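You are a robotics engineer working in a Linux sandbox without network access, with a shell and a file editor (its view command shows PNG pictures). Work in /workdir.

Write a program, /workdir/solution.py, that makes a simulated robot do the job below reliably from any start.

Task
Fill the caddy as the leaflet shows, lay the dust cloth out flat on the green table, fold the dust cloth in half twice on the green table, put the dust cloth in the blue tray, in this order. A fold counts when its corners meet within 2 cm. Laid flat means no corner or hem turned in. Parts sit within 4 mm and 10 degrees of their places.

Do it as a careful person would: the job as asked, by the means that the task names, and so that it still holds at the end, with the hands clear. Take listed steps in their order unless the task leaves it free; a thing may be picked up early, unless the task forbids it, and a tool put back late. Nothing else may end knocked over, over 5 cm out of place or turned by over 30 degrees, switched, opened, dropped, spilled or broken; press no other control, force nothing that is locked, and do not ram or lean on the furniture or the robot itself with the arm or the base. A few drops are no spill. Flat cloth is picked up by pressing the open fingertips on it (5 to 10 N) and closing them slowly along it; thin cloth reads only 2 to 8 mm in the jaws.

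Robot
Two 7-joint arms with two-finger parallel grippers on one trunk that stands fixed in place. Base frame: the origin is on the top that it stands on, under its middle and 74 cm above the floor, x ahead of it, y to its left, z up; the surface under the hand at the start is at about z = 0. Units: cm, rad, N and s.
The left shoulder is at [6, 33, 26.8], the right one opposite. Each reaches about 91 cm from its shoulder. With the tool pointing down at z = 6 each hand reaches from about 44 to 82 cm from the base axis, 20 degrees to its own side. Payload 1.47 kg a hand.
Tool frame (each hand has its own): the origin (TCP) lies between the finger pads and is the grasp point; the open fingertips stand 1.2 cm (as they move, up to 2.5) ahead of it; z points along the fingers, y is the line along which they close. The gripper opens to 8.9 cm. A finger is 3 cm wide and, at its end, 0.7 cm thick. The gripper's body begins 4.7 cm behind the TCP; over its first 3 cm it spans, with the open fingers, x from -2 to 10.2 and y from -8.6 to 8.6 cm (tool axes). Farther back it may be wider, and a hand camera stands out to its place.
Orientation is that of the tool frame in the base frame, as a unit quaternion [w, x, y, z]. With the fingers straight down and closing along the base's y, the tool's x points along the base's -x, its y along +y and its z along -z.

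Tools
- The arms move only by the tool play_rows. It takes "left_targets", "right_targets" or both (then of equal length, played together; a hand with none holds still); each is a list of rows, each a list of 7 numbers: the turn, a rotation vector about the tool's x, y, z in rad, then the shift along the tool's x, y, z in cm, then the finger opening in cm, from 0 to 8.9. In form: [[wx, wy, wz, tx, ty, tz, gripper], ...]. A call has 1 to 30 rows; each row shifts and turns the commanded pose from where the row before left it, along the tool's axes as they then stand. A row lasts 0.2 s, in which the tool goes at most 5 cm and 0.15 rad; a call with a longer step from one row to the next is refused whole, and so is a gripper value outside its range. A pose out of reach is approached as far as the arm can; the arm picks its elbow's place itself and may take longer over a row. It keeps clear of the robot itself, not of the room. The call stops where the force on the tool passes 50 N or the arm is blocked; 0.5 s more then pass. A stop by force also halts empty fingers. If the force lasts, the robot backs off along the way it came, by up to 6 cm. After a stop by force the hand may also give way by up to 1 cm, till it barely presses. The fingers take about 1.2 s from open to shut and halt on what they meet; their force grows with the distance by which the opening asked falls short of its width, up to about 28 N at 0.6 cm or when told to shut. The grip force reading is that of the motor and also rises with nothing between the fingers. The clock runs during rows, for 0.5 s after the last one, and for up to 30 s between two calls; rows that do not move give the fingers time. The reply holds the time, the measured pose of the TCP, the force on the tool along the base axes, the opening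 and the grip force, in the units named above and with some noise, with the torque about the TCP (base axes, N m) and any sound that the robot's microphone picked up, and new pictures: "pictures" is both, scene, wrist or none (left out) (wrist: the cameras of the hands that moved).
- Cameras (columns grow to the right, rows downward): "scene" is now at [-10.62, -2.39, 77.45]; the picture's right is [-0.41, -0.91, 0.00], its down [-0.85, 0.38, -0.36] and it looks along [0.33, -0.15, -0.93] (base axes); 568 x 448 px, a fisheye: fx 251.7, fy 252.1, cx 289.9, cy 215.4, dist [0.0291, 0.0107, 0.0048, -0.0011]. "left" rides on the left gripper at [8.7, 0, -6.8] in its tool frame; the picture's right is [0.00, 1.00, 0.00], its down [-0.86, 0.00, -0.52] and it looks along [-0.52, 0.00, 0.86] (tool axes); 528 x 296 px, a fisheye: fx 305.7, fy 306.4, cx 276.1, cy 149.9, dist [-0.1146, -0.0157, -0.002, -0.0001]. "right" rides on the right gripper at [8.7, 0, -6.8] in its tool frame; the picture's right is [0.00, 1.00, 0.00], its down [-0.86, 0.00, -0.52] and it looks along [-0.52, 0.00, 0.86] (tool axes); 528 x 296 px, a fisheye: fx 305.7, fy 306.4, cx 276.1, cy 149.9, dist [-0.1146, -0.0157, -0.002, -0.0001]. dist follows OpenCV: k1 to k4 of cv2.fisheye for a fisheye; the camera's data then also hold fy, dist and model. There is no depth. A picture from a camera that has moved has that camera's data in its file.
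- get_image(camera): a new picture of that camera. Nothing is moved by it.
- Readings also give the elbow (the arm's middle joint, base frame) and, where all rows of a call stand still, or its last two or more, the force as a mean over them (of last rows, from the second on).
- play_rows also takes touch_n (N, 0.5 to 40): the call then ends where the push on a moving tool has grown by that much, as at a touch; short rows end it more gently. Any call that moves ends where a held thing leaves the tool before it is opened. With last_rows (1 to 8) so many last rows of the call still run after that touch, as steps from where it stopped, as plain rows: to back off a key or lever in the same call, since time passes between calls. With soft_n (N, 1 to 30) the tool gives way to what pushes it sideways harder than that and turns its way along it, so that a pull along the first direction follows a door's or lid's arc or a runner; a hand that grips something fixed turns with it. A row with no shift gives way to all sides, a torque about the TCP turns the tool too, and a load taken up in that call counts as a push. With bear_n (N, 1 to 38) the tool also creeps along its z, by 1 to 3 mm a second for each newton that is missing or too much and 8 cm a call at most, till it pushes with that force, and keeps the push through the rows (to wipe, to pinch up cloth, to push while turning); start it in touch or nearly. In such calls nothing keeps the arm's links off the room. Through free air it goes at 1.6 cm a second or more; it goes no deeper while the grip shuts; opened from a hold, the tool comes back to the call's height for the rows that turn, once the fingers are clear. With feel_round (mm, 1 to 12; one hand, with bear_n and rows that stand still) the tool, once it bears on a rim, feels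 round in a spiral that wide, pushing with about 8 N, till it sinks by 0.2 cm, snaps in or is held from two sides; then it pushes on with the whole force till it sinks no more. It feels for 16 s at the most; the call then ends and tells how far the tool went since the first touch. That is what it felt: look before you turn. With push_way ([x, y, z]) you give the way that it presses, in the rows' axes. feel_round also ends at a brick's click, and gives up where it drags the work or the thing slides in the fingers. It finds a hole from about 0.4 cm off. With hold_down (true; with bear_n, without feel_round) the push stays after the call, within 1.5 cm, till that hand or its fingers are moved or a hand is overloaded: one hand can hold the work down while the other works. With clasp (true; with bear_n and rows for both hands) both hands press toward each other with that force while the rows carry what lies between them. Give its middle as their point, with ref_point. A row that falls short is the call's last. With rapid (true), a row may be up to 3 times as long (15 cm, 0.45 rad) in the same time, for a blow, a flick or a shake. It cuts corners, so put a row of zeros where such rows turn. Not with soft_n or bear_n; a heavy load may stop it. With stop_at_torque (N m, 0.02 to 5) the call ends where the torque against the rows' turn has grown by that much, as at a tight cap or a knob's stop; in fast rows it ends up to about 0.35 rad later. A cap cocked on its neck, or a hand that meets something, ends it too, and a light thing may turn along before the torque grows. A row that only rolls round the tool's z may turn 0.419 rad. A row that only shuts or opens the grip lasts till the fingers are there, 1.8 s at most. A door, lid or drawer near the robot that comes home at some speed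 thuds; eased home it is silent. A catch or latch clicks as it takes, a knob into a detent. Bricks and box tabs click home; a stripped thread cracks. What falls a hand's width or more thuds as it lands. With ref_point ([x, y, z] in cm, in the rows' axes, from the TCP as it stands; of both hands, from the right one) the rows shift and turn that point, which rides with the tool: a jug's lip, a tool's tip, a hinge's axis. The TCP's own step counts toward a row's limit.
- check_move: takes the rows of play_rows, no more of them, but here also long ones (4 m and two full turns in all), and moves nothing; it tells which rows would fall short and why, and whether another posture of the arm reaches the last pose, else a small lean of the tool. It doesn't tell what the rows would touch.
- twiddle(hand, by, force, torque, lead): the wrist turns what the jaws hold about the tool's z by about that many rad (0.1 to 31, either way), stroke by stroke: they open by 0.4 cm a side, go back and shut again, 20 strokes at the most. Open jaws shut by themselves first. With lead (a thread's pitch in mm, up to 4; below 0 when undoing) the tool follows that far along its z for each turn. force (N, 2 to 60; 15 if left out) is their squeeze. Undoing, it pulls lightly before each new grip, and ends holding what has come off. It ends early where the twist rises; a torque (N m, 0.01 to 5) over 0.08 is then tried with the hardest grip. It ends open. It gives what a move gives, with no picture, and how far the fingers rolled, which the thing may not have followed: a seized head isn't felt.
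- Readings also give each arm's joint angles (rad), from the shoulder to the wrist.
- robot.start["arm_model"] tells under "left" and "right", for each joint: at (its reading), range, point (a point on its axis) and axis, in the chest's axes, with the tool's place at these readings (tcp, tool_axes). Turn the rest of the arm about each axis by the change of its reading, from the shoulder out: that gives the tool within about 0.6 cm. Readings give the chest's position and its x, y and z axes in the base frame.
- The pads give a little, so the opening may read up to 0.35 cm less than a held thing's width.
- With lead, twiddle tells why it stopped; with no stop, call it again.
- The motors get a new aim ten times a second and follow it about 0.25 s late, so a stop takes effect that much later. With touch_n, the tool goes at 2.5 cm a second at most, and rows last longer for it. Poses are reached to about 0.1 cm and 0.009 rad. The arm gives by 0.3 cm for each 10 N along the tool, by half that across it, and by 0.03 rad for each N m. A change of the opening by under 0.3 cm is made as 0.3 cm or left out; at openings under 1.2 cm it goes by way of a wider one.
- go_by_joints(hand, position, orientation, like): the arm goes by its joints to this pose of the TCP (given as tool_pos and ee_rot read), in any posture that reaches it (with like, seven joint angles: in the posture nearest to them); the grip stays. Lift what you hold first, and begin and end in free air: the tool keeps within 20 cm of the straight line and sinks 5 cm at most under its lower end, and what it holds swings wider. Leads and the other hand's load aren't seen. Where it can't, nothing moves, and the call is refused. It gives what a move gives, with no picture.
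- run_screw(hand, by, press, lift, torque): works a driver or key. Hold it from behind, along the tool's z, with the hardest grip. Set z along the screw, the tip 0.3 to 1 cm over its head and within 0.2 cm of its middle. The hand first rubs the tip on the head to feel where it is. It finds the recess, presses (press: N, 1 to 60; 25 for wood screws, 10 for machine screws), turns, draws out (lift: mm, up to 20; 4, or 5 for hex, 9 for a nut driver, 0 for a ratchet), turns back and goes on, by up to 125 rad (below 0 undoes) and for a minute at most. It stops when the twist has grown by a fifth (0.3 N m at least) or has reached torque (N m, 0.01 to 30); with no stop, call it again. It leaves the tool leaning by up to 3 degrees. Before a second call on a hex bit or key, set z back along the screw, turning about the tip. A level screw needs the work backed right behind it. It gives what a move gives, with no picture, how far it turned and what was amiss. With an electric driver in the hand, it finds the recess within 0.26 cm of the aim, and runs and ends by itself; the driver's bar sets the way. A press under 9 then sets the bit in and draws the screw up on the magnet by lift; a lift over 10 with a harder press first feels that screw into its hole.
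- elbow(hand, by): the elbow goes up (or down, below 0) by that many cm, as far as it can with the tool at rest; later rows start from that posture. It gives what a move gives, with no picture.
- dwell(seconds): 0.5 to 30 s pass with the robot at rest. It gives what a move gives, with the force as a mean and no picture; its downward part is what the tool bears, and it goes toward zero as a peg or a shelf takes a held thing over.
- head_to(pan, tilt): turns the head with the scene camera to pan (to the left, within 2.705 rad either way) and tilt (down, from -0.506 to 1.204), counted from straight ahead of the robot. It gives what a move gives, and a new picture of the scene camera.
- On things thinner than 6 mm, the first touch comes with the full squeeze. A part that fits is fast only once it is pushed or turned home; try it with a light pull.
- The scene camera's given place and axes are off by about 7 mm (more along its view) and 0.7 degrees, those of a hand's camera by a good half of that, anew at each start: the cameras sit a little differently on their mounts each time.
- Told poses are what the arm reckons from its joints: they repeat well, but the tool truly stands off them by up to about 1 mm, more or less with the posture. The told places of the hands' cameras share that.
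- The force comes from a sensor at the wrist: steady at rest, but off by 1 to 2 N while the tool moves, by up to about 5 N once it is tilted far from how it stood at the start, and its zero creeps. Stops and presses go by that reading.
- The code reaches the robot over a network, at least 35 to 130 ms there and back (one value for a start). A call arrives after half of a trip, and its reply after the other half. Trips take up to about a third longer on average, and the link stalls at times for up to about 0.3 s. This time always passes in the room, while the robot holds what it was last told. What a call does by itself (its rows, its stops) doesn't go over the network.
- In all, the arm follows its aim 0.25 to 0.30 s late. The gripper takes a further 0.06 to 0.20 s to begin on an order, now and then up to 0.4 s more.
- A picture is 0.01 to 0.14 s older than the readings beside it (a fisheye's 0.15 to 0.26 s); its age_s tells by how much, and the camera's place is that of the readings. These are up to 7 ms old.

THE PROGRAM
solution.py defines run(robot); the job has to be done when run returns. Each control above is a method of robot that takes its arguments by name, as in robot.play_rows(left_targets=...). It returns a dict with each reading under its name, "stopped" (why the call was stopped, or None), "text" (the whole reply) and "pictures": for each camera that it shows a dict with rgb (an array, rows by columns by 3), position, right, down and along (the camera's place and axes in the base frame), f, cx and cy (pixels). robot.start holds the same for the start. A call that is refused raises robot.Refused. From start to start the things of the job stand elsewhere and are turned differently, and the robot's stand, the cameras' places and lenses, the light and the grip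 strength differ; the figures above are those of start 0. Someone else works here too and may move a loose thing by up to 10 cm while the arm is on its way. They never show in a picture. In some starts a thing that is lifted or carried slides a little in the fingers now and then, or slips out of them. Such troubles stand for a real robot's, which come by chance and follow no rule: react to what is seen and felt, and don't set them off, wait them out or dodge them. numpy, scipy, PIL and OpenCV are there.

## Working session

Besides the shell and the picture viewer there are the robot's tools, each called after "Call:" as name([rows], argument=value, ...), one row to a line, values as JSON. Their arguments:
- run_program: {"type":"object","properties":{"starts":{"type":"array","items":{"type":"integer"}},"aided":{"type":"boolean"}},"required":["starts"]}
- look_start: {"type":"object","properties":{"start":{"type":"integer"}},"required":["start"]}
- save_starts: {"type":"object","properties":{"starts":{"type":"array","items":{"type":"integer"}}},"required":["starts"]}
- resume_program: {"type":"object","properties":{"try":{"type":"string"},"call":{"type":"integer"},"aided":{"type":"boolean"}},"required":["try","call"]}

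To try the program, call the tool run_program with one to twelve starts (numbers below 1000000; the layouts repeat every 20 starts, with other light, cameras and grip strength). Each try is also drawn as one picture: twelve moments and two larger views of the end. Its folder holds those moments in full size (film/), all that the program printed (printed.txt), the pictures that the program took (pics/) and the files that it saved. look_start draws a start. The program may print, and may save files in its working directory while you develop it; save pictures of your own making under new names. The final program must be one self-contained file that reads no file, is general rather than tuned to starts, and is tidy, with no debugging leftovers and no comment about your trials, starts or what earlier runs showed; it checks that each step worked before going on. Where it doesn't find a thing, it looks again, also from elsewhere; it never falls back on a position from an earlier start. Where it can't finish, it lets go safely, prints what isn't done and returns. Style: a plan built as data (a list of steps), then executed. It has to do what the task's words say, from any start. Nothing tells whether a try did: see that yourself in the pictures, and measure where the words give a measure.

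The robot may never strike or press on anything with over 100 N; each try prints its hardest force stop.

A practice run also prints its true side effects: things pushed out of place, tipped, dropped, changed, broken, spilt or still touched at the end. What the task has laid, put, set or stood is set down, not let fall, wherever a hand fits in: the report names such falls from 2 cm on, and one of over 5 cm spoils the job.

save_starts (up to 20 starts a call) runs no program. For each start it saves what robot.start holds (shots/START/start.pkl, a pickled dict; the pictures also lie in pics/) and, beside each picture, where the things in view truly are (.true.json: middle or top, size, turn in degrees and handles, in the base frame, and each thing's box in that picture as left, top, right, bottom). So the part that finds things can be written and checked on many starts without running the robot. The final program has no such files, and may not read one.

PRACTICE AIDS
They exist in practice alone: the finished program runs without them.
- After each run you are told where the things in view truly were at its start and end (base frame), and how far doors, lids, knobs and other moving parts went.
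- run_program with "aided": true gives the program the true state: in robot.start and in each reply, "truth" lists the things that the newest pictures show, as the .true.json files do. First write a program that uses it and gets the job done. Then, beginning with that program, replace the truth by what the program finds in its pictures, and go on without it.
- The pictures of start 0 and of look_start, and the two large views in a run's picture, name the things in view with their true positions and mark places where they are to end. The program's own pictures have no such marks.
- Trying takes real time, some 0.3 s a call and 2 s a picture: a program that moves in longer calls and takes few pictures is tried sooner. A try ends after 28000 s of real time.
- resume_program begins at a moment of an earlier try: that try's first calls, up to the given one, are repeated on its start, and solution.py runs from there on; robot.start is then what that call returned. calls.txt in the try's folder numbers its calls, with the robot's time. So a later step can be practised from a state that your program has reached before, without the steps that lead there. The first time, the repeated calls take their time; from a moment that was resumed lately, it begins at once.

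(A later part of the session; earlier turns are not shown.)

```bash
cd /workdir && cat src/a_base.py src/c_arms.py
```

```text
"""Fill the caddy, then spread the dust cloth, fold it twice and put it in the tray.

Lengths are in cm and angles in degrees.  A pose is (x, y, z, yaw, lean_x, lean_y); for a
hand, the lean is how far its fingers point away from straight down, and toward where.
"""
import math

import cv2
import numpy as np
from scipy.ndimage import gaussian_filter1d
from scipy.optimize import least_squares
from scipy.spatial.transform import Rotation

LEFT, RIGHT = 'left', 'right'
SHOULDER = {LEFT: np.array([6.0, 33.0]), RIGHT: np.array([6.0, -33.0])}
UP = np.array([0.0, 0.0, 1.0])
FINGERS_DOWN = np.diag([-1.0, 1.0, -1.0])
WIDE_OPEN = 8.9


class Trouble(Exception):
    """A step did not come off."""


# ---------------------------------------------------------------- geometry

def norm(v):
    return np.linalg.norm(v, axis=-1)


def unit(angle):
    return np.array([math.cos(math.radians(angle)), math.sin(math.radians(angle))])


def heading(v):
    return math.degrees(math.atan2(v[1], v[0]))


def nearest(angle, reference, period=360):
    """The equivalent of an angle that lies nearest to a reference."""
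    return reference + (angle - reference + period / 2) % period - period / 2


def rotation(vector):
    return cv2.Rodrigues(np.radians(np.asarray(vector, float)))[0]


def pose(xy, z=0.0, yaw=0.0, lean=(0.0, 0.0)):
    return np.array([xy[0], xy[1], z, yaw, lean[0], lean[1]], float)


def frame(p):
    return rotation([p[5], -p[4], 0]) @ rotation([0, 0, p[3]])


def tool_axes(p):
    return frame(p) @ FINGERS_DOWN


def pose_of(place, axes, yaw_near):
    """The pose with this place and frame."""
    up = axes[:, 2]
    lean = -up[:2] / (norm(up[:2]) + 1e-12) * math.degrees(math.acos(np.clip(up[2], -1, 1)))
    ahead = rotation([lean[1], -lean[0], 0]).T @ axes[:, 0]
    return pose(place, place[2], nearest(heading(ahead), yaw_near), lean)


def carried(thing, before, after):
    """Where a thing goes that rides with something which goes from one pose to another."""
    return pose_of(to_base(after, to_local(before, thing[:3])), frame(after) @ frame(before).T @ frame(thing),
                   thing[3] + after[3] - before[3])


def to_base(p, points):
    return np.asarray(points, float) @ frame(p).T + p[:3]


def to_local(p, points):
    return (np.asarray(points, float) - p[:3]) @ frame(p)


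def at_height(p, z):
    return np.array([p[0], p[1], z, *p[3:]])


def shifted(p, xy=(0.0, 0.0), z=0.0):
    return p + [xy[0], xy[1], z, 0, 0, 0]


def azimuth(hand, xy):
    return heading(np.asarray(xy[:2]) - SHOULDER[hand])


def easy_pose(hand, xy, z, pitch=0.0, turn=0.0):
    """Hand pose with the wrist turned from its middle and the fingers pitched to the camera's side."""
    way = azimuth(hand, xy) + turn
    return pose(xy, z, way + 180, unit(way) * pitch)


# ---------------------------------------------------------------- pictures

class Grid:
    """Cells over a part of the table; rows run along x and columns along y."""

    def __init__(self, x_from, x_to, y_from, y_to, cell):
        self.cell = cell
        self.origin = np.array([x_from, y_from], float)
        self.xy = np.stack(np.meshgrid(np.arange(x_from, x_to, cell), np.arange(y_from, y_to, cell),
                                       indexing='ij'), -1)
        self.possible = np.ones(self.xy.shape[:2], bool)

    @classmethod
    def around(cls, xy, radius, cell):
        return cls(xy[0] - radius, xy[0] + radius + cell / 2, xy[1] - radius, xy[1] + radius + cell / 2, cell)

    def points(self, z):
        return np.dstack([self.xy, np.full(self.xy.shape[:2], float(z))])


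class View:
    """A fisheye picture with the place it was taken from."""

    def __init__(self, picture, mount):
        self.rgb = picture['rgb'].astype(np.float32)
        self.focus = np.array([picture['f'], picture['fy']])
        self.middle = np.array([picture['cx'], picture['cy']])
        self.distortion = np.array(picture['dist'])
        self.told_place = np.array(picture['position'], float)
        self.told_axes = np.array([picture['right'], picture['down'], picture['along']], float).T
        self.remount(mount)

    def remount(self, mount):
        """Correct the told place by a shift and a turn of the camera on its mount."""
        self.place = self.told_place + self.told_axes @ mount[:3]
        self.axes = self.told_axes @ rotation(mount[3:])

    def project(self, points):
        q = (np.asarray(points, float) - self.place) @ self.axes
        off_axis = norm(q[..., :2]) + 1e-9
        angle = np.arctan2(off_axis, q[..., 2])
        bent = angle * (1 + sum(k * angle ** (2 * i + 2) for i, k in enumerate(self.distortion)))
        pixels = q[..., :2] * (bent / off_axis)[..., None] * self.focus + self.middle
        pixels[angle > 1.05] = -99
        return pixels.astype(np.float32)

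    def colours(self, points):
        """The colours seen at a table of points; NaN where they are out of the picture."""
        return cv2.remap(self.rgb, self.project(points), None, cv2.INTER_LINEAR, borderValue=(np.nan,) * 3)


def warmth(rgb):
    return rgb[..., 0] - rgb[..., 2]


def blueness(rgb):
    return rgb[..., 2] - rgb[..., 0]


def whiteness(rgb):
    return np.minimum(rgb[..., 0], rgb[..., 2])


def redness(rgb):
    return 100 * np.log((rgb[..., 0] + 12) / (rgb[..., 1] + 12))


def deep_redness(rgb):
    return redness(rgb) - 0.5 * rgb[..., 1]


def lightness(rgb):
    return rgb[..., 0]


def match(image, grid, paint, radius, yaws=(0,)):
    """Best likeness of an image to a pattern paint(u, v) at each cell, and the yaw that gives it."""
    xy = Grid.around((0, 0), round(radius / grid.cell) * grid.cell, grid.cell).xy
    seen = (~np.isnan(image)).astype(np.float32)
    image = np.nan_to_num(image - np.nanmean(image)).astype(np.float32)
    best, best_yaw = np.zeros(image.shape), np.zeros(image.shape)

    def total(values, kernel):
        return cv2.filter2D(values, -1, kernel.astype(np.float32), borderType=cv2.BORDER_CONSTANT)

    for yaw in yaws:
        pattern = paint(xy @ unit(yaw), xy @ unit(yaw + 90))
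        used = ~np.isnan(pattern)
        pattern, used = np.nan_to_num(pattern), used / used.sum()
        share = total(seen, used) + 1e-6
        mean, pattern_mean = total(image, used) / share, total(seen, used * pattern) / share
        spread = total(image ** 2, used) / share - mean ** 2
        pattern_spread = total(seen, used * pattern ** 2) / share - pattern_mean ** 2
        likeness = (total(image, used * pattern) / share - mean * pattern_mean) / np.sqrt(
            (np.maximum(spread, 0) + 40) * (np.maximum(pattern_spread, 0) + 1e-3))
        likeness *= np.clip(share / 0.75, 0, 1) * grid.possible
        best_yaw[likeness > best] = yaw
        best = np.maximum(best, likeness)
    return best, best_yaw


def peak(values):
    return np.unravel_index(np.argmax(values), values.shape)


# ---------------------------------------------------------------- fitting shapes to edges
# A shape is a function of the camera's place in the thing's own frame.  It gives the thing's
# visible edges, each as points, tangents, and the way in which a colour channel rises there.

def circle_edge(middle, radius, rising, count=32, facing=None, arc=72):
    """A level circle; the channel rises outward (+1) or inward (-1).  With facing, only that side."""
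    angles = np.arange(count) * 2 * np.pi / count
    out = np.stack([np.cos(angles), np.sin(angles), 0 * angles], 1)
    if facing is not None:
        out = out[out[:, :2] @ facing[:2] > math.cos(math.radians(arc)) * norm(facing[:2])]
    return middle + out * radius, np.cross(UP, out), out * rising


def line_edge(start, end, rising, count=16):
    points = np.linspace(start, end, count)
    tangent = (points[-1] - points[0]) / norm(points[-1] - points[0])
    return points, np.tile(tangent, (count, 1)), np.tile(rising, (count, 1))


def box_edges(camera, half, top):
    """The outline of a box on the table, with the channel rising inward."""
    edges = []
    for angle in (0, 90, 180, 270):
        out, along = np.append(unit(angle), 0), np.append(unit(angle + 90), 0)
        middle, reach = out * (np.abs(out[:2]) @ half), np.abs(along[:2]) @ half - 0.8
        if (camera - middle) @ out < 0:
            middle = middle + UP * top
        edges.append(line_edge(middle - along * reach, middle + along * reach, -out))
    return edges


def snap_edges(view, shape, channel, where, reach):
    """Pair the edge points of a shape with the rays on which the picture has those edges."""
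    points, tangents, ways = map(np.vstack, zip(*shape(to_local(where, view.place))))
    step, rim = 0.03, 10
    offsets = np.arange(-reach - rim * step, reach + rim * step, step)
    probes = to_base(where, points[:, None] + ways[:, None] * offsets[:, None])
    slope = gaussian_filter1d(channel(view.colours(probes)), 2.5, axis=1, order=1)[:, rim:-rim]
    in_view = ~np.isnan(slope).any(1)
    slope = np.nan_to_num(slope)
    steepest = slope.argmax(1)
    good = in_view & (steepest > 0) & (steepest < slope.shape[1] - 1) & (slope.max(1) > 1.2)
    steepest = steepest[good]
    before, top, after = (slope[good, steepest + i] for i in (-1, 0, 1))
    found = offsets[rim + steepest] + step * (before - after) / (2 * (before - 2 * top + after) - 1e-9)
    rays = (to_base(where, points[good] + ways[good] * found[:, None]) - view.place) @ view.axes
    return points[good], tangents[good], rays, len(points)


def edge_misses(view, pairs, where):
    """By how many pixels each edge point misses its ray."""
    points, tangents, rays, _ = pairs
    across = np.cross(rays @ view.axes.T, tangents @ frame(where).T)
    sight = to_base(where, points) - view.place
    return view.focus[0] * (across * sight).sum(1) / (norm(across) * norm(sight))


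def fit_shape(views, shape, channel, guess, slack, reaches=(0.9, 0.5, 0.3), mount=None):
    """Fit a thing's pose, within a slack for each number, and the camera's mount if one is given.

    Returns the pose, the share of the edges that each view bears out, and the mount.
    """
    slack = np.concatenate([slack, np.full(6, 0.0 if mount is None else 0.3)])
    start = np.concatenate([guess, np.zeros(6) if mount is None else mount])
    free = np.flatnonzero(slack)

    def apply(change):
        values = start.copy()
        values[free] += change
        if mount is not None:
            for view in views:
                view.remount(values[6:])
        return values

    def misses(change):
        where = apply(change)[:6]
        pixels = np.concatenate([edge_misses(v, p, where) for v, p in zip(views, pairs)]) / (2 * reach)
        return np.concatenate([np.sign(pixels) * np.sqrt(np.log1p(pixels ** 2)), 0.6 * change / slack[free]])

    change = np.zeros(len(free))
    for reach in reaches:
        where = apply(change)[:6]
        pairs = [snap_edges(view, shape, channel, where, reach) for view in views]
        change = least_squares(misses, change, max_nfev=25).x
    values = apply(change)
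    shares = [np.sum(np.abs(edge_misses(v, p, values[:6])) < 1.5) / p[3] for v, p in zip(views, pairs)]
    return values[:6], shares, values[6:]


# ---------------------------------------------------------------- the arms

class Arms:
    """Moves the hands through poses and keeps the newest readings."""

    def __init__(self, robot):
        self.robot = robot
        self.reading = robot.start
        self.opening = {LEFT: WIDE_OPEN, RIGHT: WIDE_OPEN}
        self.mount = {camera: np.zeros(6) for camera in (LEFT, RIGHT, 'scene')}

    def pose(self, hand):
        place = np.array(self.reading[hand + '_tool_pos'], float)
        w, x, y, z = self.reading[hand + '_ee_rot']
        roll = math.degrees(self.reading[hand + '_joint angles'][6]) * (1 if hand == RIGHT else -1)
        return pose_of(place, Rotation.from_quat([x, y, z, w]).as_matrix() @ FINGERS_DOWN,
                       azimuth(hand, place) + 180 - roll)

    def width(self, hand):
        return self.reading[hand + '_grip_width']

    def force(self, hand):
        return np.array(self.reading.get(hand + '_mean force') or self.reading[hand + '_ft_force'], float)

    def look(self, camera):
        return View(self.robot.get_image(camera=camera)['pictures'][camera], self.mount[camera])

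    def play(self, rows, **options):
        """Play rows for one or both hands; False if they were stopped or fell short."""
        for first in range(0, max(map(len, rows.values())), 30):
            self.reading = self.robot.play_rows(
                **{hand + '_targets': some[first:first + 30] for hand, some in rows.items()}, **options)
            if self.reading['stopped'] or 'out of reach' in self.reading['text']:
                return False
        return True

    def rows(self, hand, start, goal, count):
        path = np.linspace(start, goal, count + 1)
        axes = [tool_axes(p) for p in path]
        return [[*Rotation.from_matrix(axes[i].T @ axes[i + 1]).as_rotvec().tolist(),
                 *(axes[i].T @ (path[i + 1, :3] - path[i, :3])).tolist(), float(self.opening[hand])]
                for i in range(count)]

    def move(self, *stations, step=4.5, rest=0, opening=None, **options):
        """Go through stations, each {hand: pose}, at step cm a row; False if the way was not finished."""
        self.opening.update(opening or {})
        now = {hand: self.pose(hand) for hand in set(opening or {}).union(*stations)}
        rows = {hand: [] for hand in now}
        for station in stations:
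            count = max(math.ceil(max(norm((goal - now[hand])[:3]) / step,
                                      (abs((goal - now[hand])[3]) + norm((goal - now[hand])[4:])) / 8.4, 1))
                        for hand, goal in station.items())
            for hand in now:
                rows[hand] += self.rows(hand, now[hand], station.get(hand, now[hand]), count)
            now.update(station)
        for hand in now:
            rows[hand] += self.rows(hand, now[hand], now[hand], 1) * rest
        return self.play(rows, **options)

    def go(self, *stations, **options):
        """A move that has to get there."""
        if not self.move(*stations, **options):
            raise Trouble(self.reading['stopped'] or 'a pose is out of reach')

    def fingers(self, opening, rest=1):
        self.move(opening=opening, rest=rest)

    def rise(self, hand, z, **options):
        here = self.pose(hand)
        return self.move({hand: at_height(here, max(z, here[2]))}, **options)


def hand_outline(opening):
    """Points on the outside of a gripper with its camera, in the frame of its pose."""
    points = [(x, side * (opening / 2 + thickness * part), z)
              for z, thickness in ((-2.5, 0.7), (-1.0, 1.1), (0.5, 1.7), (2.5, 2.8), (4.7, 4.15), (7.5, 4.15))
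              for x in (-1.5, 0, 1.5) for side in (-1, 1) for part in (0, 0.5, 1)]
    points += [(x, y, z) for x in (-10.2, -8, -6, -4) for y in (-2.5, 0, 2.5) for z in (4.7, 9)]
    points += [(*unit(angle) * (5, 6.5), z) for angle in range(0, 360, 30) for z in (9, 16)]
    return np.array(points)


def gap_to_post(points, xy, radius, top):
    return np.maximum(norm(points[..., :2] - xy[:2]) - radius, points[..., 2] - top)


def gap_to_box(points, where, half, top):
    return np.maximum((np.abs(to_local(where, points)[..., :2]) - half).max(-1), points[..., 2] - top)


def gap_to_leaflet(points, leaflet):
    u, v, z = np.moveaxis(to_local(leaflet, points), -1, 0)
    return np.max([np.abs(u) - LEAFLET_HALF, 0.9 * (z * LEAFLET_SLOPE - v), v - LEAFLET_DEPTH, z - LEAFLET_HEIGHT], 0)


def wrist_in_reach(hand, p):
    """Whether the wrist is neither too near its shoulder nor too far from it, and within its roll."""
    wrist = to_base(p, UP * 27)
    return 19.5 < norm(wrist[:2] - SHOULDER[hand]) < 71 and abs(p[3] - 180 - azimuth(hand, wrist)) < 168
```

```bash
cd /workdir && cat src/e_tray.py src/f_cloth.py dev/spy.py dev/tail_a.py dev/tail_b.py dev/build.sh
```

```text
# ---------------------------------------------------------------- the tray

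TRAY_HALF, TRAY_TOP, TRAY_FLOOR, TRAY_WALL = np.array([12.0, 15.5]), 3.5, 0.4, 0.5
ASIDE = {LEFT: pose((30, 42), 30, 195), RIGHT: pose((30, -48), 32, 155)}


def tray_shape(camera):
    return box_edges(camera, TRAY_HALF, TRAY_TOP)


def tray_pattern(u, v):
    outside = np.maximum(np.abs(u) - TRAY_HALF[0], np.abs(v) - TRAY_HALF[1])
    return np.where((outside < 2.5) & (outside > -2.5), (outside < 0) * 1.0, np.nan)


def tints(rgb):
    """How red and how yellow each colour is, whatever its brightness."""
    logs = np.log(rgb + 6)
    return logs[..., 0] - logs[..., 1], logs[..., 1] - logs[..., 2]


def table_tint(view):
    """The tints of the table, which is the greenest large surface that isn't blue or yellow."""
    rgb = view.colours(Grid(8, 48, -45, 40, 0.5).points(0))
    red, yellow = tints(rgb)
    plain = (rgb[..., 1] > 50) & (yellow > 0) & (yellow < 0.4)
    if plain.sum() < 50:
        raise Trouble('the table is not in view')
    green = plain & (red < np.percentile(red[plain], 12) + 0.06)
    return np.median(red[green]), np.median(yellow[green])


def table_edge(view, start, way):
    """How far the table reaches along a way from the points of a line on it."""
    steps = np.arange(0, 30, 0.2)
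    red, _ = tints(view.colours(start[:, None] + steps[:, None] * way))
    rise = np.nan_to_num(gaussian_filter1d(np.nanmedian(red, 0), 2, order=1))
    return start[0] @ way + steps[np.argmax(rise)]


class Tray:
    """The left hand slides the tray out of the way to make room for the cloth, and back."""

    def __init__(self, arms):
        self.arms = arms
        self.where = self.home = None
        self.far_edge = self.left_edge = None

    def search(self, views):
        likeness, where = best_place(views, Grid(10, 56, -25, 50, 0.5), TRAY_TOP - 1, blueness, tray_pattern, 23, range(0, 180, 3))
        return where if likeness > 0.55 else None

    def locate(self):
        """Find the tray from above, trying one place after another."""
        spots = [(27, 12), (30, 28), (30, -4)]
        for xy in spots if self.where is None else [self.where[:2] - (5, 0)] + spots:
            self.arms.rise(LEFT, 20)
            self.arms.go({LEFT: pose((max(xy[0], 27), xy[1]), 38, 180, (22, 0))}, rest=1)
            view = self.arms.look(LEFT)
            rough = self.search([view])
            if rough is not None:
                where, (share,), _ = fit_shape([view], tray_shape, blueness, rough, (5, 5, 0, 20, 0, 0), (1.5, 0.8, 0.5))
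                if share > 0.3:
                    self.where = where
                    return view
        raise Trouble('the tray was not found')

    def calibrate(self):
        """See the tray from three sides, which shows how the camera sits on the hand, and find the table's edges."""
        for _ in range(3):
            views = [self.locate()]
            for turn in (-70, 0, 70):
                yaw = 175 + turn
                self.arms.go({LEFT: pose(np.maximum(self.where[:2], (29, -99)) - unit(yaw) * 2, 34, yaw, unit(yaw) * -12)}, rest=1)
                views.append(self.arms.look(LEFT))
            where, shares, mount = fit_shape(views, tray_shape, blueness, self.where, (5, 5, 0, 20, 0, 0),
                                             (1.3, 0.8, 0.5, 0.3), np.zeros(6))
            if min(shares) > 0.4:
                self.where = self.home = where
                self.arms.mount[LEFT] = mount
                self.left_edge = table_edge(views[0], np.linspace((16, 32, 0), (46, 32, 0), 30), np.array([0, 1, 0]))
                self.far_edge = table_edge(self.arms.look('scene'), np.linspace((38, -30, 0), (38, 20, 0), 50), np.array([1, 0, 0]))
                return
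        raise Trouble('the tray could not be measured')

    def slide(self, goal):
        """Slide the tray by its right wall, by way of the middle of the table, clear of the arm's foot."""
        arms = self.arms
        for _ in range(4):
            yaw = nearest(self.where[3], goal[3], 180)
            if norm((self.where - goal)[:2]) < 1.5 and abs(yaw - goal[3]) < 4:
                return
            start = pose(self.where, 0, yaw)
            lane = min(33.0, self.far_edge - 16.5)
            path = [goal] if abs((start - goal)[1]) < 4 else [pose((lane, start[1]), 0, 90), pose((lane, goal[1]), 0, 90), goal]
            wall = pose(to_base(start, (TRAY_WALL / 2 - TRAY_HALF[0], 0, 0)), TRAY_TOP + 0.4, yaw + 90)
            arms.go({LEFT: at_height(wall, 10)}, opening={LEFT: 3.0})
            if arms.move({LEFT: wall}, step=0.5, touch_n=6):
                arms.fingers({LEFT: 0})
                if arms.width(LEFT) > 0.1:
                    arms.move(*[{LEFT: carried(wall, start, p)} for p in path], step=0.5, touch_n=14)
                arms.fingers({LEFT: 3.0})
            arms.rise(LEFT, 12)
            self.where = goal
            self.locate()
        raise Trouble('the tray could not be moved')

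    def make_room(self):
        self.arms.reading = self.arms.robot.head_to(pan=0, tilt=1.05)
        self.calibrate()
        if self.where[1] < 36:
            self.slide(pose((min(33.0, self.far_edge - 16.5), min(self.left_edge - 9.5, 37)), 0, 90))

    def put_back(self):
        self.locate()
        self.slide(pose(self.home, 0, nearest(self.home[3], 90, 180)))


# ---------------------------------------------------------------- seeing the cloth

LONG, SHORT = 42.0, 30.0
OTHER = {LEFT: RIGHT, RIGHT: LEFT}
SIDE = {LEFT: 1, RIGHT: -1}


def cloth_cells(view, grid, z=0.3):
    """Which cells show cloth: warmer than the table, but neither wood nor a white arm."""
    rgb = cv2.GaussianBlur(view.colours(grid.points(z)), (0, 0), 0.8)
    (red, yellow), (table_red, table_yellow) = tints(rgb), table_tint(view)
    with np.errstate(invalid='ignore'):
        cloth = (red - table_red > 0.12) & (np.abs(yellow - table_yellow - 0.02) < 0.13) & (rgb[..., 1] > 45)
    return cloth & grid.possible


def outline_of(cells, grid):
    """The outline of the largest patch of cells, counter-clockwise in steps of 2 mm, or None."""
    cells = cv2.morphologyEx(cells.astype(np.uint8), cv2.MORPH_CLOSE, np.ones((3, 3)))
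    contours = cv2.findContours(cells, cv2.RETR_EXTERNAL, cv2.CHAIN_APPROX_NONE)[0]
    largest = max(contours, key=cv2.contourArea, default=None)
    if largest is None or cv2.contourArea(largest) * grid.cell ** 2 < 12:
        return None
    points = largest[:, 0, ::-1] * grid.cell + grid.origin
    if cv2.contourArea(points.astype(np.float32), oriented=True) < 0:
        points = points[::-1]
    points = gaussian_filter1d(points, 1.0, axis=0, mode='wrap')
    along = np.concatenate([[0], np.cumsum(norm(np.diff(points, axis=0)))])
    return np.stack([np.interp(np.arange(0, along[-1], 0.2), along, points[:, i]) for i in (0, 1)], 1)


def cross(a, b):
    return a[..., 0] * b[..., 1] - a[..., 1] * b[..., 0]


def tips_of(outline):
    """The points that stick out of an outline: (how much like a corner, place, outward heading), best first."""
    def wedge(reach):
        back, ahead = np.roll(outline, reach, 0) - outline, np.roll(outline, -reach, 0) - outline
        return np.degrees(np.arctan2(cross(ahead, back), (ahead * back).sum(1))) % 360, back, ahead

    angles = np.array([wedge(reach)[0] for reach in (6, 12, 20)])
    _, back, ahead = wedge(15)
    sharpness = angles.mean(0)
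    tips = []
    for i in np.flatnonzero(sharpness < 140):
        if sharpness[i] <= np.take(sharpness, range(i - 10, i + 11), mode='wrap').min():
            likeness = 1 - np.abs(angles[:, i] - (98, 90, 88)).mean() / 45
            tips.append((likeness, outline[i], heading(-back[i] / norm(back[i]) - ahead[i] / norm(ahead[i]))))
    return sorted(tips, key=lambda tip: -tip[0])


# ---------------------------------------------------------------- handling the cloth

class Cloth:
    def __init__(self, arms, tray):
        self.arms, self.tray = arms, tray
        self.outward = {}

    def on_table(self, grid):
        x, y = np.moveaxis(grid.xy, -1, 0)
        grid.possible = (x > 6) & (x < self.tray.far_edge - 0.8)
        return grid

    def overview(self):
        grid = self.on_table(Grid(6, 56, -52, 30, 0.25))
        return outline_of(cloth_cells(self.arms.look('scene'), grid), grid)

    def close_view(self, hand, xy, radius=14):
        grid = self.on_table(Grid.around(xy, radius, 0.12))
        return outline_of(cloth_cells(self.arms.look(hand), grid), grid)

    def pinch_pose(self, hand, xy, outward, z, later=None):
        """A hand pose that closes along a heading; with later, one that can then be turned to that heading."""
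        options = []
        for yaw in (nearest(outward + 90, azimuth(hand, xy) + 180), nearest(outward - 90, azimuth(hand, xy) + 180)):
            inward = np.clip((20.5 - norm(xy - SHOULDER[hand])) * 2.2, 0, 25)
            strain = abs(yaw - 180 - azimuth(hand, xy))
            if later is not None:
                strain = max(strain, abs(yaw + nearest(later - outward, 0) - 180))
            options.append((strain, pose(xy, z, yaw, -unit(azimuth(hand, xy)) * inward)))
        return min(options, key=lambda option: option[0])[1]

    def squeeze(self, hands, press=7):
        """Press the open fingers on the cloth and close them slowly; gives the hands that hold it."""
        rows = {hand: [[0] * 6 + [float(opening)] for opening in [self.arms.opening[hand]] * 3
                       + list(np.linspace(self.arms.opening[hand], 0, 7)[1:])] for hand in hands}
        self.arms.opening.update({hand: 0 for hand in hands})
        self.arms.play(rows, bear_n=press)
        return [hand for hand in hands if self.holds(hand)]

    def holds(self, hand):
        return self.arms.opening[hand] == 0 and self.arms.width(hand) > 0.08

    def pinch_tip(self, hand, tip, outward, inset=2.0, later=None):
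        """Look closely at a tip of the cloth and pinch it."""
        arms = self.arms
        for _ in range(2):
            hover = self.pinch_pose(hand, tip - unit(outward) * inset, outward, 13, later)
            arms.go({hand: at_height(hover, max(16, min(arms.pose(hand)[2], 20)))}, {hand: hover}, opening={hand: 4.0}, rest=1)
            outline = self.close_view(hand, tip)
            seen = [t for t in tips_of(outline) if norm(t[1] - tip) < 4 and abs(nearest(t[2] - outward, 0)) < 60] if outline is not None else []
            if not seen:
                break
            _, tip, outward = max(seen, key=lambda t: t[0] - norm(t[1] - tip) / 4)
            break
        low = self.pinch_pose(hand, tip - unit(outward) * inset, outward, 3.2, later)
        arms.go({hand: at_height(low, 9)}, {hand: at_height(low, 5)})
        arms.move({hand: low}, step=0.5, touch_n=6)
        self.outward[hand] = outward - low[3]
        return bool(self.squeeze([hand]))

    def let_go(self, *hands, z=14):
        self.arms.fingers({hand: 4.0 for hand in hands})
        self.arms.move({hand: at_height(self.arms.pose(hand), max(z, self.arms.pose(hand)[2])) for hand in hands})

    def facing(self, hand, xy, z, outward, lean=(0, 0)):
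        """A pose in which the corner that a hand holds points along a heading, as far as the wrist allows."""
        middle = azimuth(hand, xy) + 180
        return pose(xy, z, np.clip(nearest(outward - self.outward[hand], middle), middle - 160, middle + 160), lean)

    def trail(self, hand):
        """Let the cloth hang from one hand, then lay it down so that its lowest corner lies out on the table."""
        arms, side = self.arms, SIDE[hand]
        here = arms.pose(hand)
        top = pose((22, 0), 54, 180 + azimuth(hand, (22, 0)) + np.clip(here[3] - 180 - azimuth(hand, here), -60, 60), unit(azimuth(hand, (22, 0))) * 30)
        end = pose((self.tray.far_edge - 5, side * 20), 22, top[3] - azimuth(hand, top) + azimuth(hand, (48, side * 20)))
        arms.go({hand: at_height(here, max(here[2], 25))}, {hand: top}, step=3.5, rest=5)
        arms.go({hand: end}, step=2.5, rest=2)
        outline = self.overview()
        way = (top - end)[:2] / norm((top - end)[:2])
        near = outline[norm(outline - top[:2]) < 30]
        tip = near[np.argmax(near @ way)]
        return tip, heading(tip - near[norm(near - tip) < 5].mean(0))

    def stretch(self, x, z, outward, least):
        """Hold the cloth between both hands and draw them apart till it is taut; gives their distance."""
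        arms = self.arms

        def apart(span):
            return {hand: self.facing(hand, (x, self.middle + SIDE[hand] * span / 2), z, SIDE[hand] * outward) for hand in SIDE}

        arms.go({hand: at_height(arms.pose(hand), max(arms.pose(hand)[2], 20)) for hand in SIDE}, apart(least), step=3, rest=1)
        arms.move(apart(50), step=0.4, touch_n=2.5)
        return norm((arms.pose(LEFT) - arms.pose(RIGHT))[:2])


# ---- dev only
import sys, time, json, pickle, traceback
np.set_printoptions(precision=2, suppress=True, linewidth=200)
LOG = open('log.txt', 'w', buffering=1)
def log(*a): print(*a, file=LOG)
class Spy:
    def __init__(s, robot): s.r = robot; s.start = robot.start; s.n = 0; s.truth = robot.start.get('truth', [])
    def __getattr__(s, name):
        f = getattr(s.r, name)
        def call(**kw):
            r = f(**kw); s.n += 1
            if r.get('truth'): s.truth = r['truth']
            who = '>'.join(fr.name for fr in traceback.extract_stack()[:-1] if fr.name not in ('play', 'move', 'go', 'run', '<module>', 'call', 'wrapped') and 'solution' in fr.filename)
            if name == 'get_image': log(s.n, who, 'PIC', kw['camera']); return r
            if 'left_tool_pos' not in r: log(s.n, who, name, r['text'][:100]); return r
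            a = Arms.__new__(Arms); a.reading = r
            hands = [h for h in (LEFT, RIGHT) if h + '_targets' in kw or kw.get('hand') == h]
            odd = [l[:150] for l in r['text'].split('\n') if any(w in l for w in ('out of reach', 'sound', 'fall short', 'felt', 'sank'))]
            log(s.n, who, 't%.0f' % r['t'], *[f"{h[0]}{a.pose(h).round(1).tolist()} F{a.force(h).round(1).tolist()} w{a.width(h)} e{np.round(r[h+'_elbow']).astype(int).tolist()}".replace(' ', '').replace('F', ' F').replace('w', ' w').replace('e[', ' e[') for h in hands], (r['stopped'] or '').split(':')[-1][:42], *odd)
            return r
        return call
def trace(owner, *names):
    for name in names:
        def make(f, name):
            def wrapped(*a, **k):
                r = f(*a, **k); log('   =', name, *[x for x in a if isinstance(x, str)], str(r)[:300].replace('array', '').replace('\n', '')); return r
            return wrapped
        if isinstance(owner, dict): owner[name] = make(owner[name], name)
        else: setattr(owner, name, make(getattr(owner, name), name))
def truth(robot, tag='', cam='scene'):
    r = robot.get_image(camera=cam)
    for t in robot.truth:
        if t['name'] == 'dust cloth':
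            log('   TRUTH', tag, t['own_corners'], 'open', t['lies_open'], 'top', t['top_z']); return np.array(t['own_corners'])

def resumed(robot, far=54., middle=0.):
    robot = Spy(robot); arms = Arms(robot); tray = Tray(arms); c = Cloth(arms, tray)
    tray.far_edge = far; c.middle = middle
    if 'left_tool_pos' not in arms.reading: arms.reading = robot.dwell(seconds=0.5)
    for h in SIDE:
        arms.opening[h] = 0 if arms.width(h) < 1.5 else round(arms.width(h), 1)
        c.outward[h] = SIDE[h] * 90 - arms.pose(h)[3]
    return robot, arms, tray, c
trace(Cloth, 'trail', 'stretch', 'pinch_tip')
def run(robot):
    robot = Spy(robot); arms = Arms(robot); tray = Tray(arms); c = Cloth(arms, tray)
    try:
        arms.rise(RIGHT, 40); arms.go({RIGHT: pose((30, -55), 42, 180, (25, 0))}, {RIGHT: ASIDE[RIGHT]})
        tray.make_room(); log('tray', tray.home, tray.where, tray.far_edge, tray.left_edge, arms.mount[LEFT])
        c.middle = min(0, tray.where[1] - 12 - 23.5)
        arms.go(ASIDE)
        outline = c.overview(); mid = outline.mean(0)
        arms.go({RIGHT: pose(np.maximum(mid, (30, -99)), 26, 180, (12, 0))}, rest=1)
        outline = c.close_view(RIGHT, mid, 22); tips = tips_of(outline); log(tips[:4]); truth(robot, 'heap', RIGHT)
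        tips = [t for t in tips if norm(t[1] - SHOULDER[RIGHT]) > 17]
        hand = RIGHT
        if not c.pinch_tip(hand, tips[0][1], tips[0][2]): raise Trouble('first pinch')
        for k in range(2):
            tip, out = c.trail(hand); truth(robot, 'trail')
            other = OTHER[hand]
            if not c.pinch_tip(other, tip, out, later=SIDE[other] * 90): raise Trouble('tip pinch')
            span = c.stretch(30, 30, 90, 24); truth(robot, 'stretch')
            if span > 44: break
            arms.go({other: shifted(arms.pose(other), (0, -SIDE[other] * 8))})
            c.let_go(hand); arms.go({hand: ASIDE[hand]}); hand = other
        both = lambda x, z, s: {h: c.facing(h, (x, c.middle + SIDE[h] * s / 2), z, SIDE[h] * 90) for h in SIDE}
        arms.go(both(22, 30, span - 1), both(19, 27, span - 1), step=2, rest=3)
        arms.go(both(tray.far_edge - 6, 7, span - 1), step=2, rest=2); truth(robot, 'laid')
        print('ok')
    except Trouble as e: print('TROUBLE', e); truth(robot, 'trouble')
trace(Cloth, 'stretch', 'pinch_tip')
def run(robot):
    robot, arms, tray, c = resumed(robot)
    c.middle = round((arms.pose(LEFT)[1] + arms.pose(RIGHT)[1]) / 2)
    try:
        tips = [t for t in tips_of(c.overview()) if t[1][0] < 36]; log(tips)
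        _, tip, out = tips[0]
        hand = LEFT if tip[1] > c.middle else RIGHT; other = OTHER[hand]
        c.let_go(hand)
        c.pinch_tip(hand, tip, out, later=SIDE[hand] * 135); truth(robot, 'tip')
        span = c.stretch(40, 35, 135, 28); truth(robot, 'stretch')
        both = lambda x, z, s, o, lean=(0, 0): {h: c.facing(h, (x, c.middle + SIDE[h] * s / 2), z, SIDE[h] * o, lean) for h in SIDE}
        arms.go(both(60, 35, span - 1, 135), both(60, 12, span - 1, 135), step=3, rest=2); truth(robot, 'over')
        arms.go(both(50, 8, span - 1, 135), both(26, 5, span - 1, 135), both(22, 3.0, span - 1, 135, (-8, 0)), step=2, rest=1); truth(robot, 'laid')
        c.let_go(LEFT, RIGHT); arms.go({h: at_height(arms.pose(h), 25) for h in SIDE}, ASIDE); truth(robot, 'free')
        tips = [t for t in tips_of(c.overview()) if t[1][0] > 40]; log(tips)
        tips = sorted(tips[:2], key=lambda t: -t[1][1])
        for h, t in zip((LEFT, RIGHT), tips): c.pinch_tip(h, t[1], t[2])
        span = c.stretch(40, 35, 45, 34); truth(robot, 'stretch')
        arms.go(both(15, 34, span - 1, 45, (-15, 0)), step=3, rest=4)
        arms.go(both(29, 28, span - 1, 45), both(48, 5, span - 1, 45), both(51, 3, span - 1, 45), step=2, rest=1); truth(robot, 'laid')
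        c.let_go(LEFT, RIGHT); arms.go({h: at_height(arms.pose(h), 25) for h in SIDE}, ASIDE); truth(robot, 'free')
        print('ok')
    except Trouble as e: print('TROUBLE', e); truth(robot, 'trouble')
#!/bin/bash
cd /workdir; cat src/*.py > solution.py
if [ -n "$1" ]; then cat dev/spy.py "$1" >> solution.py; fi
python3 -m py_compile solution.py && wc -l solution.py
```

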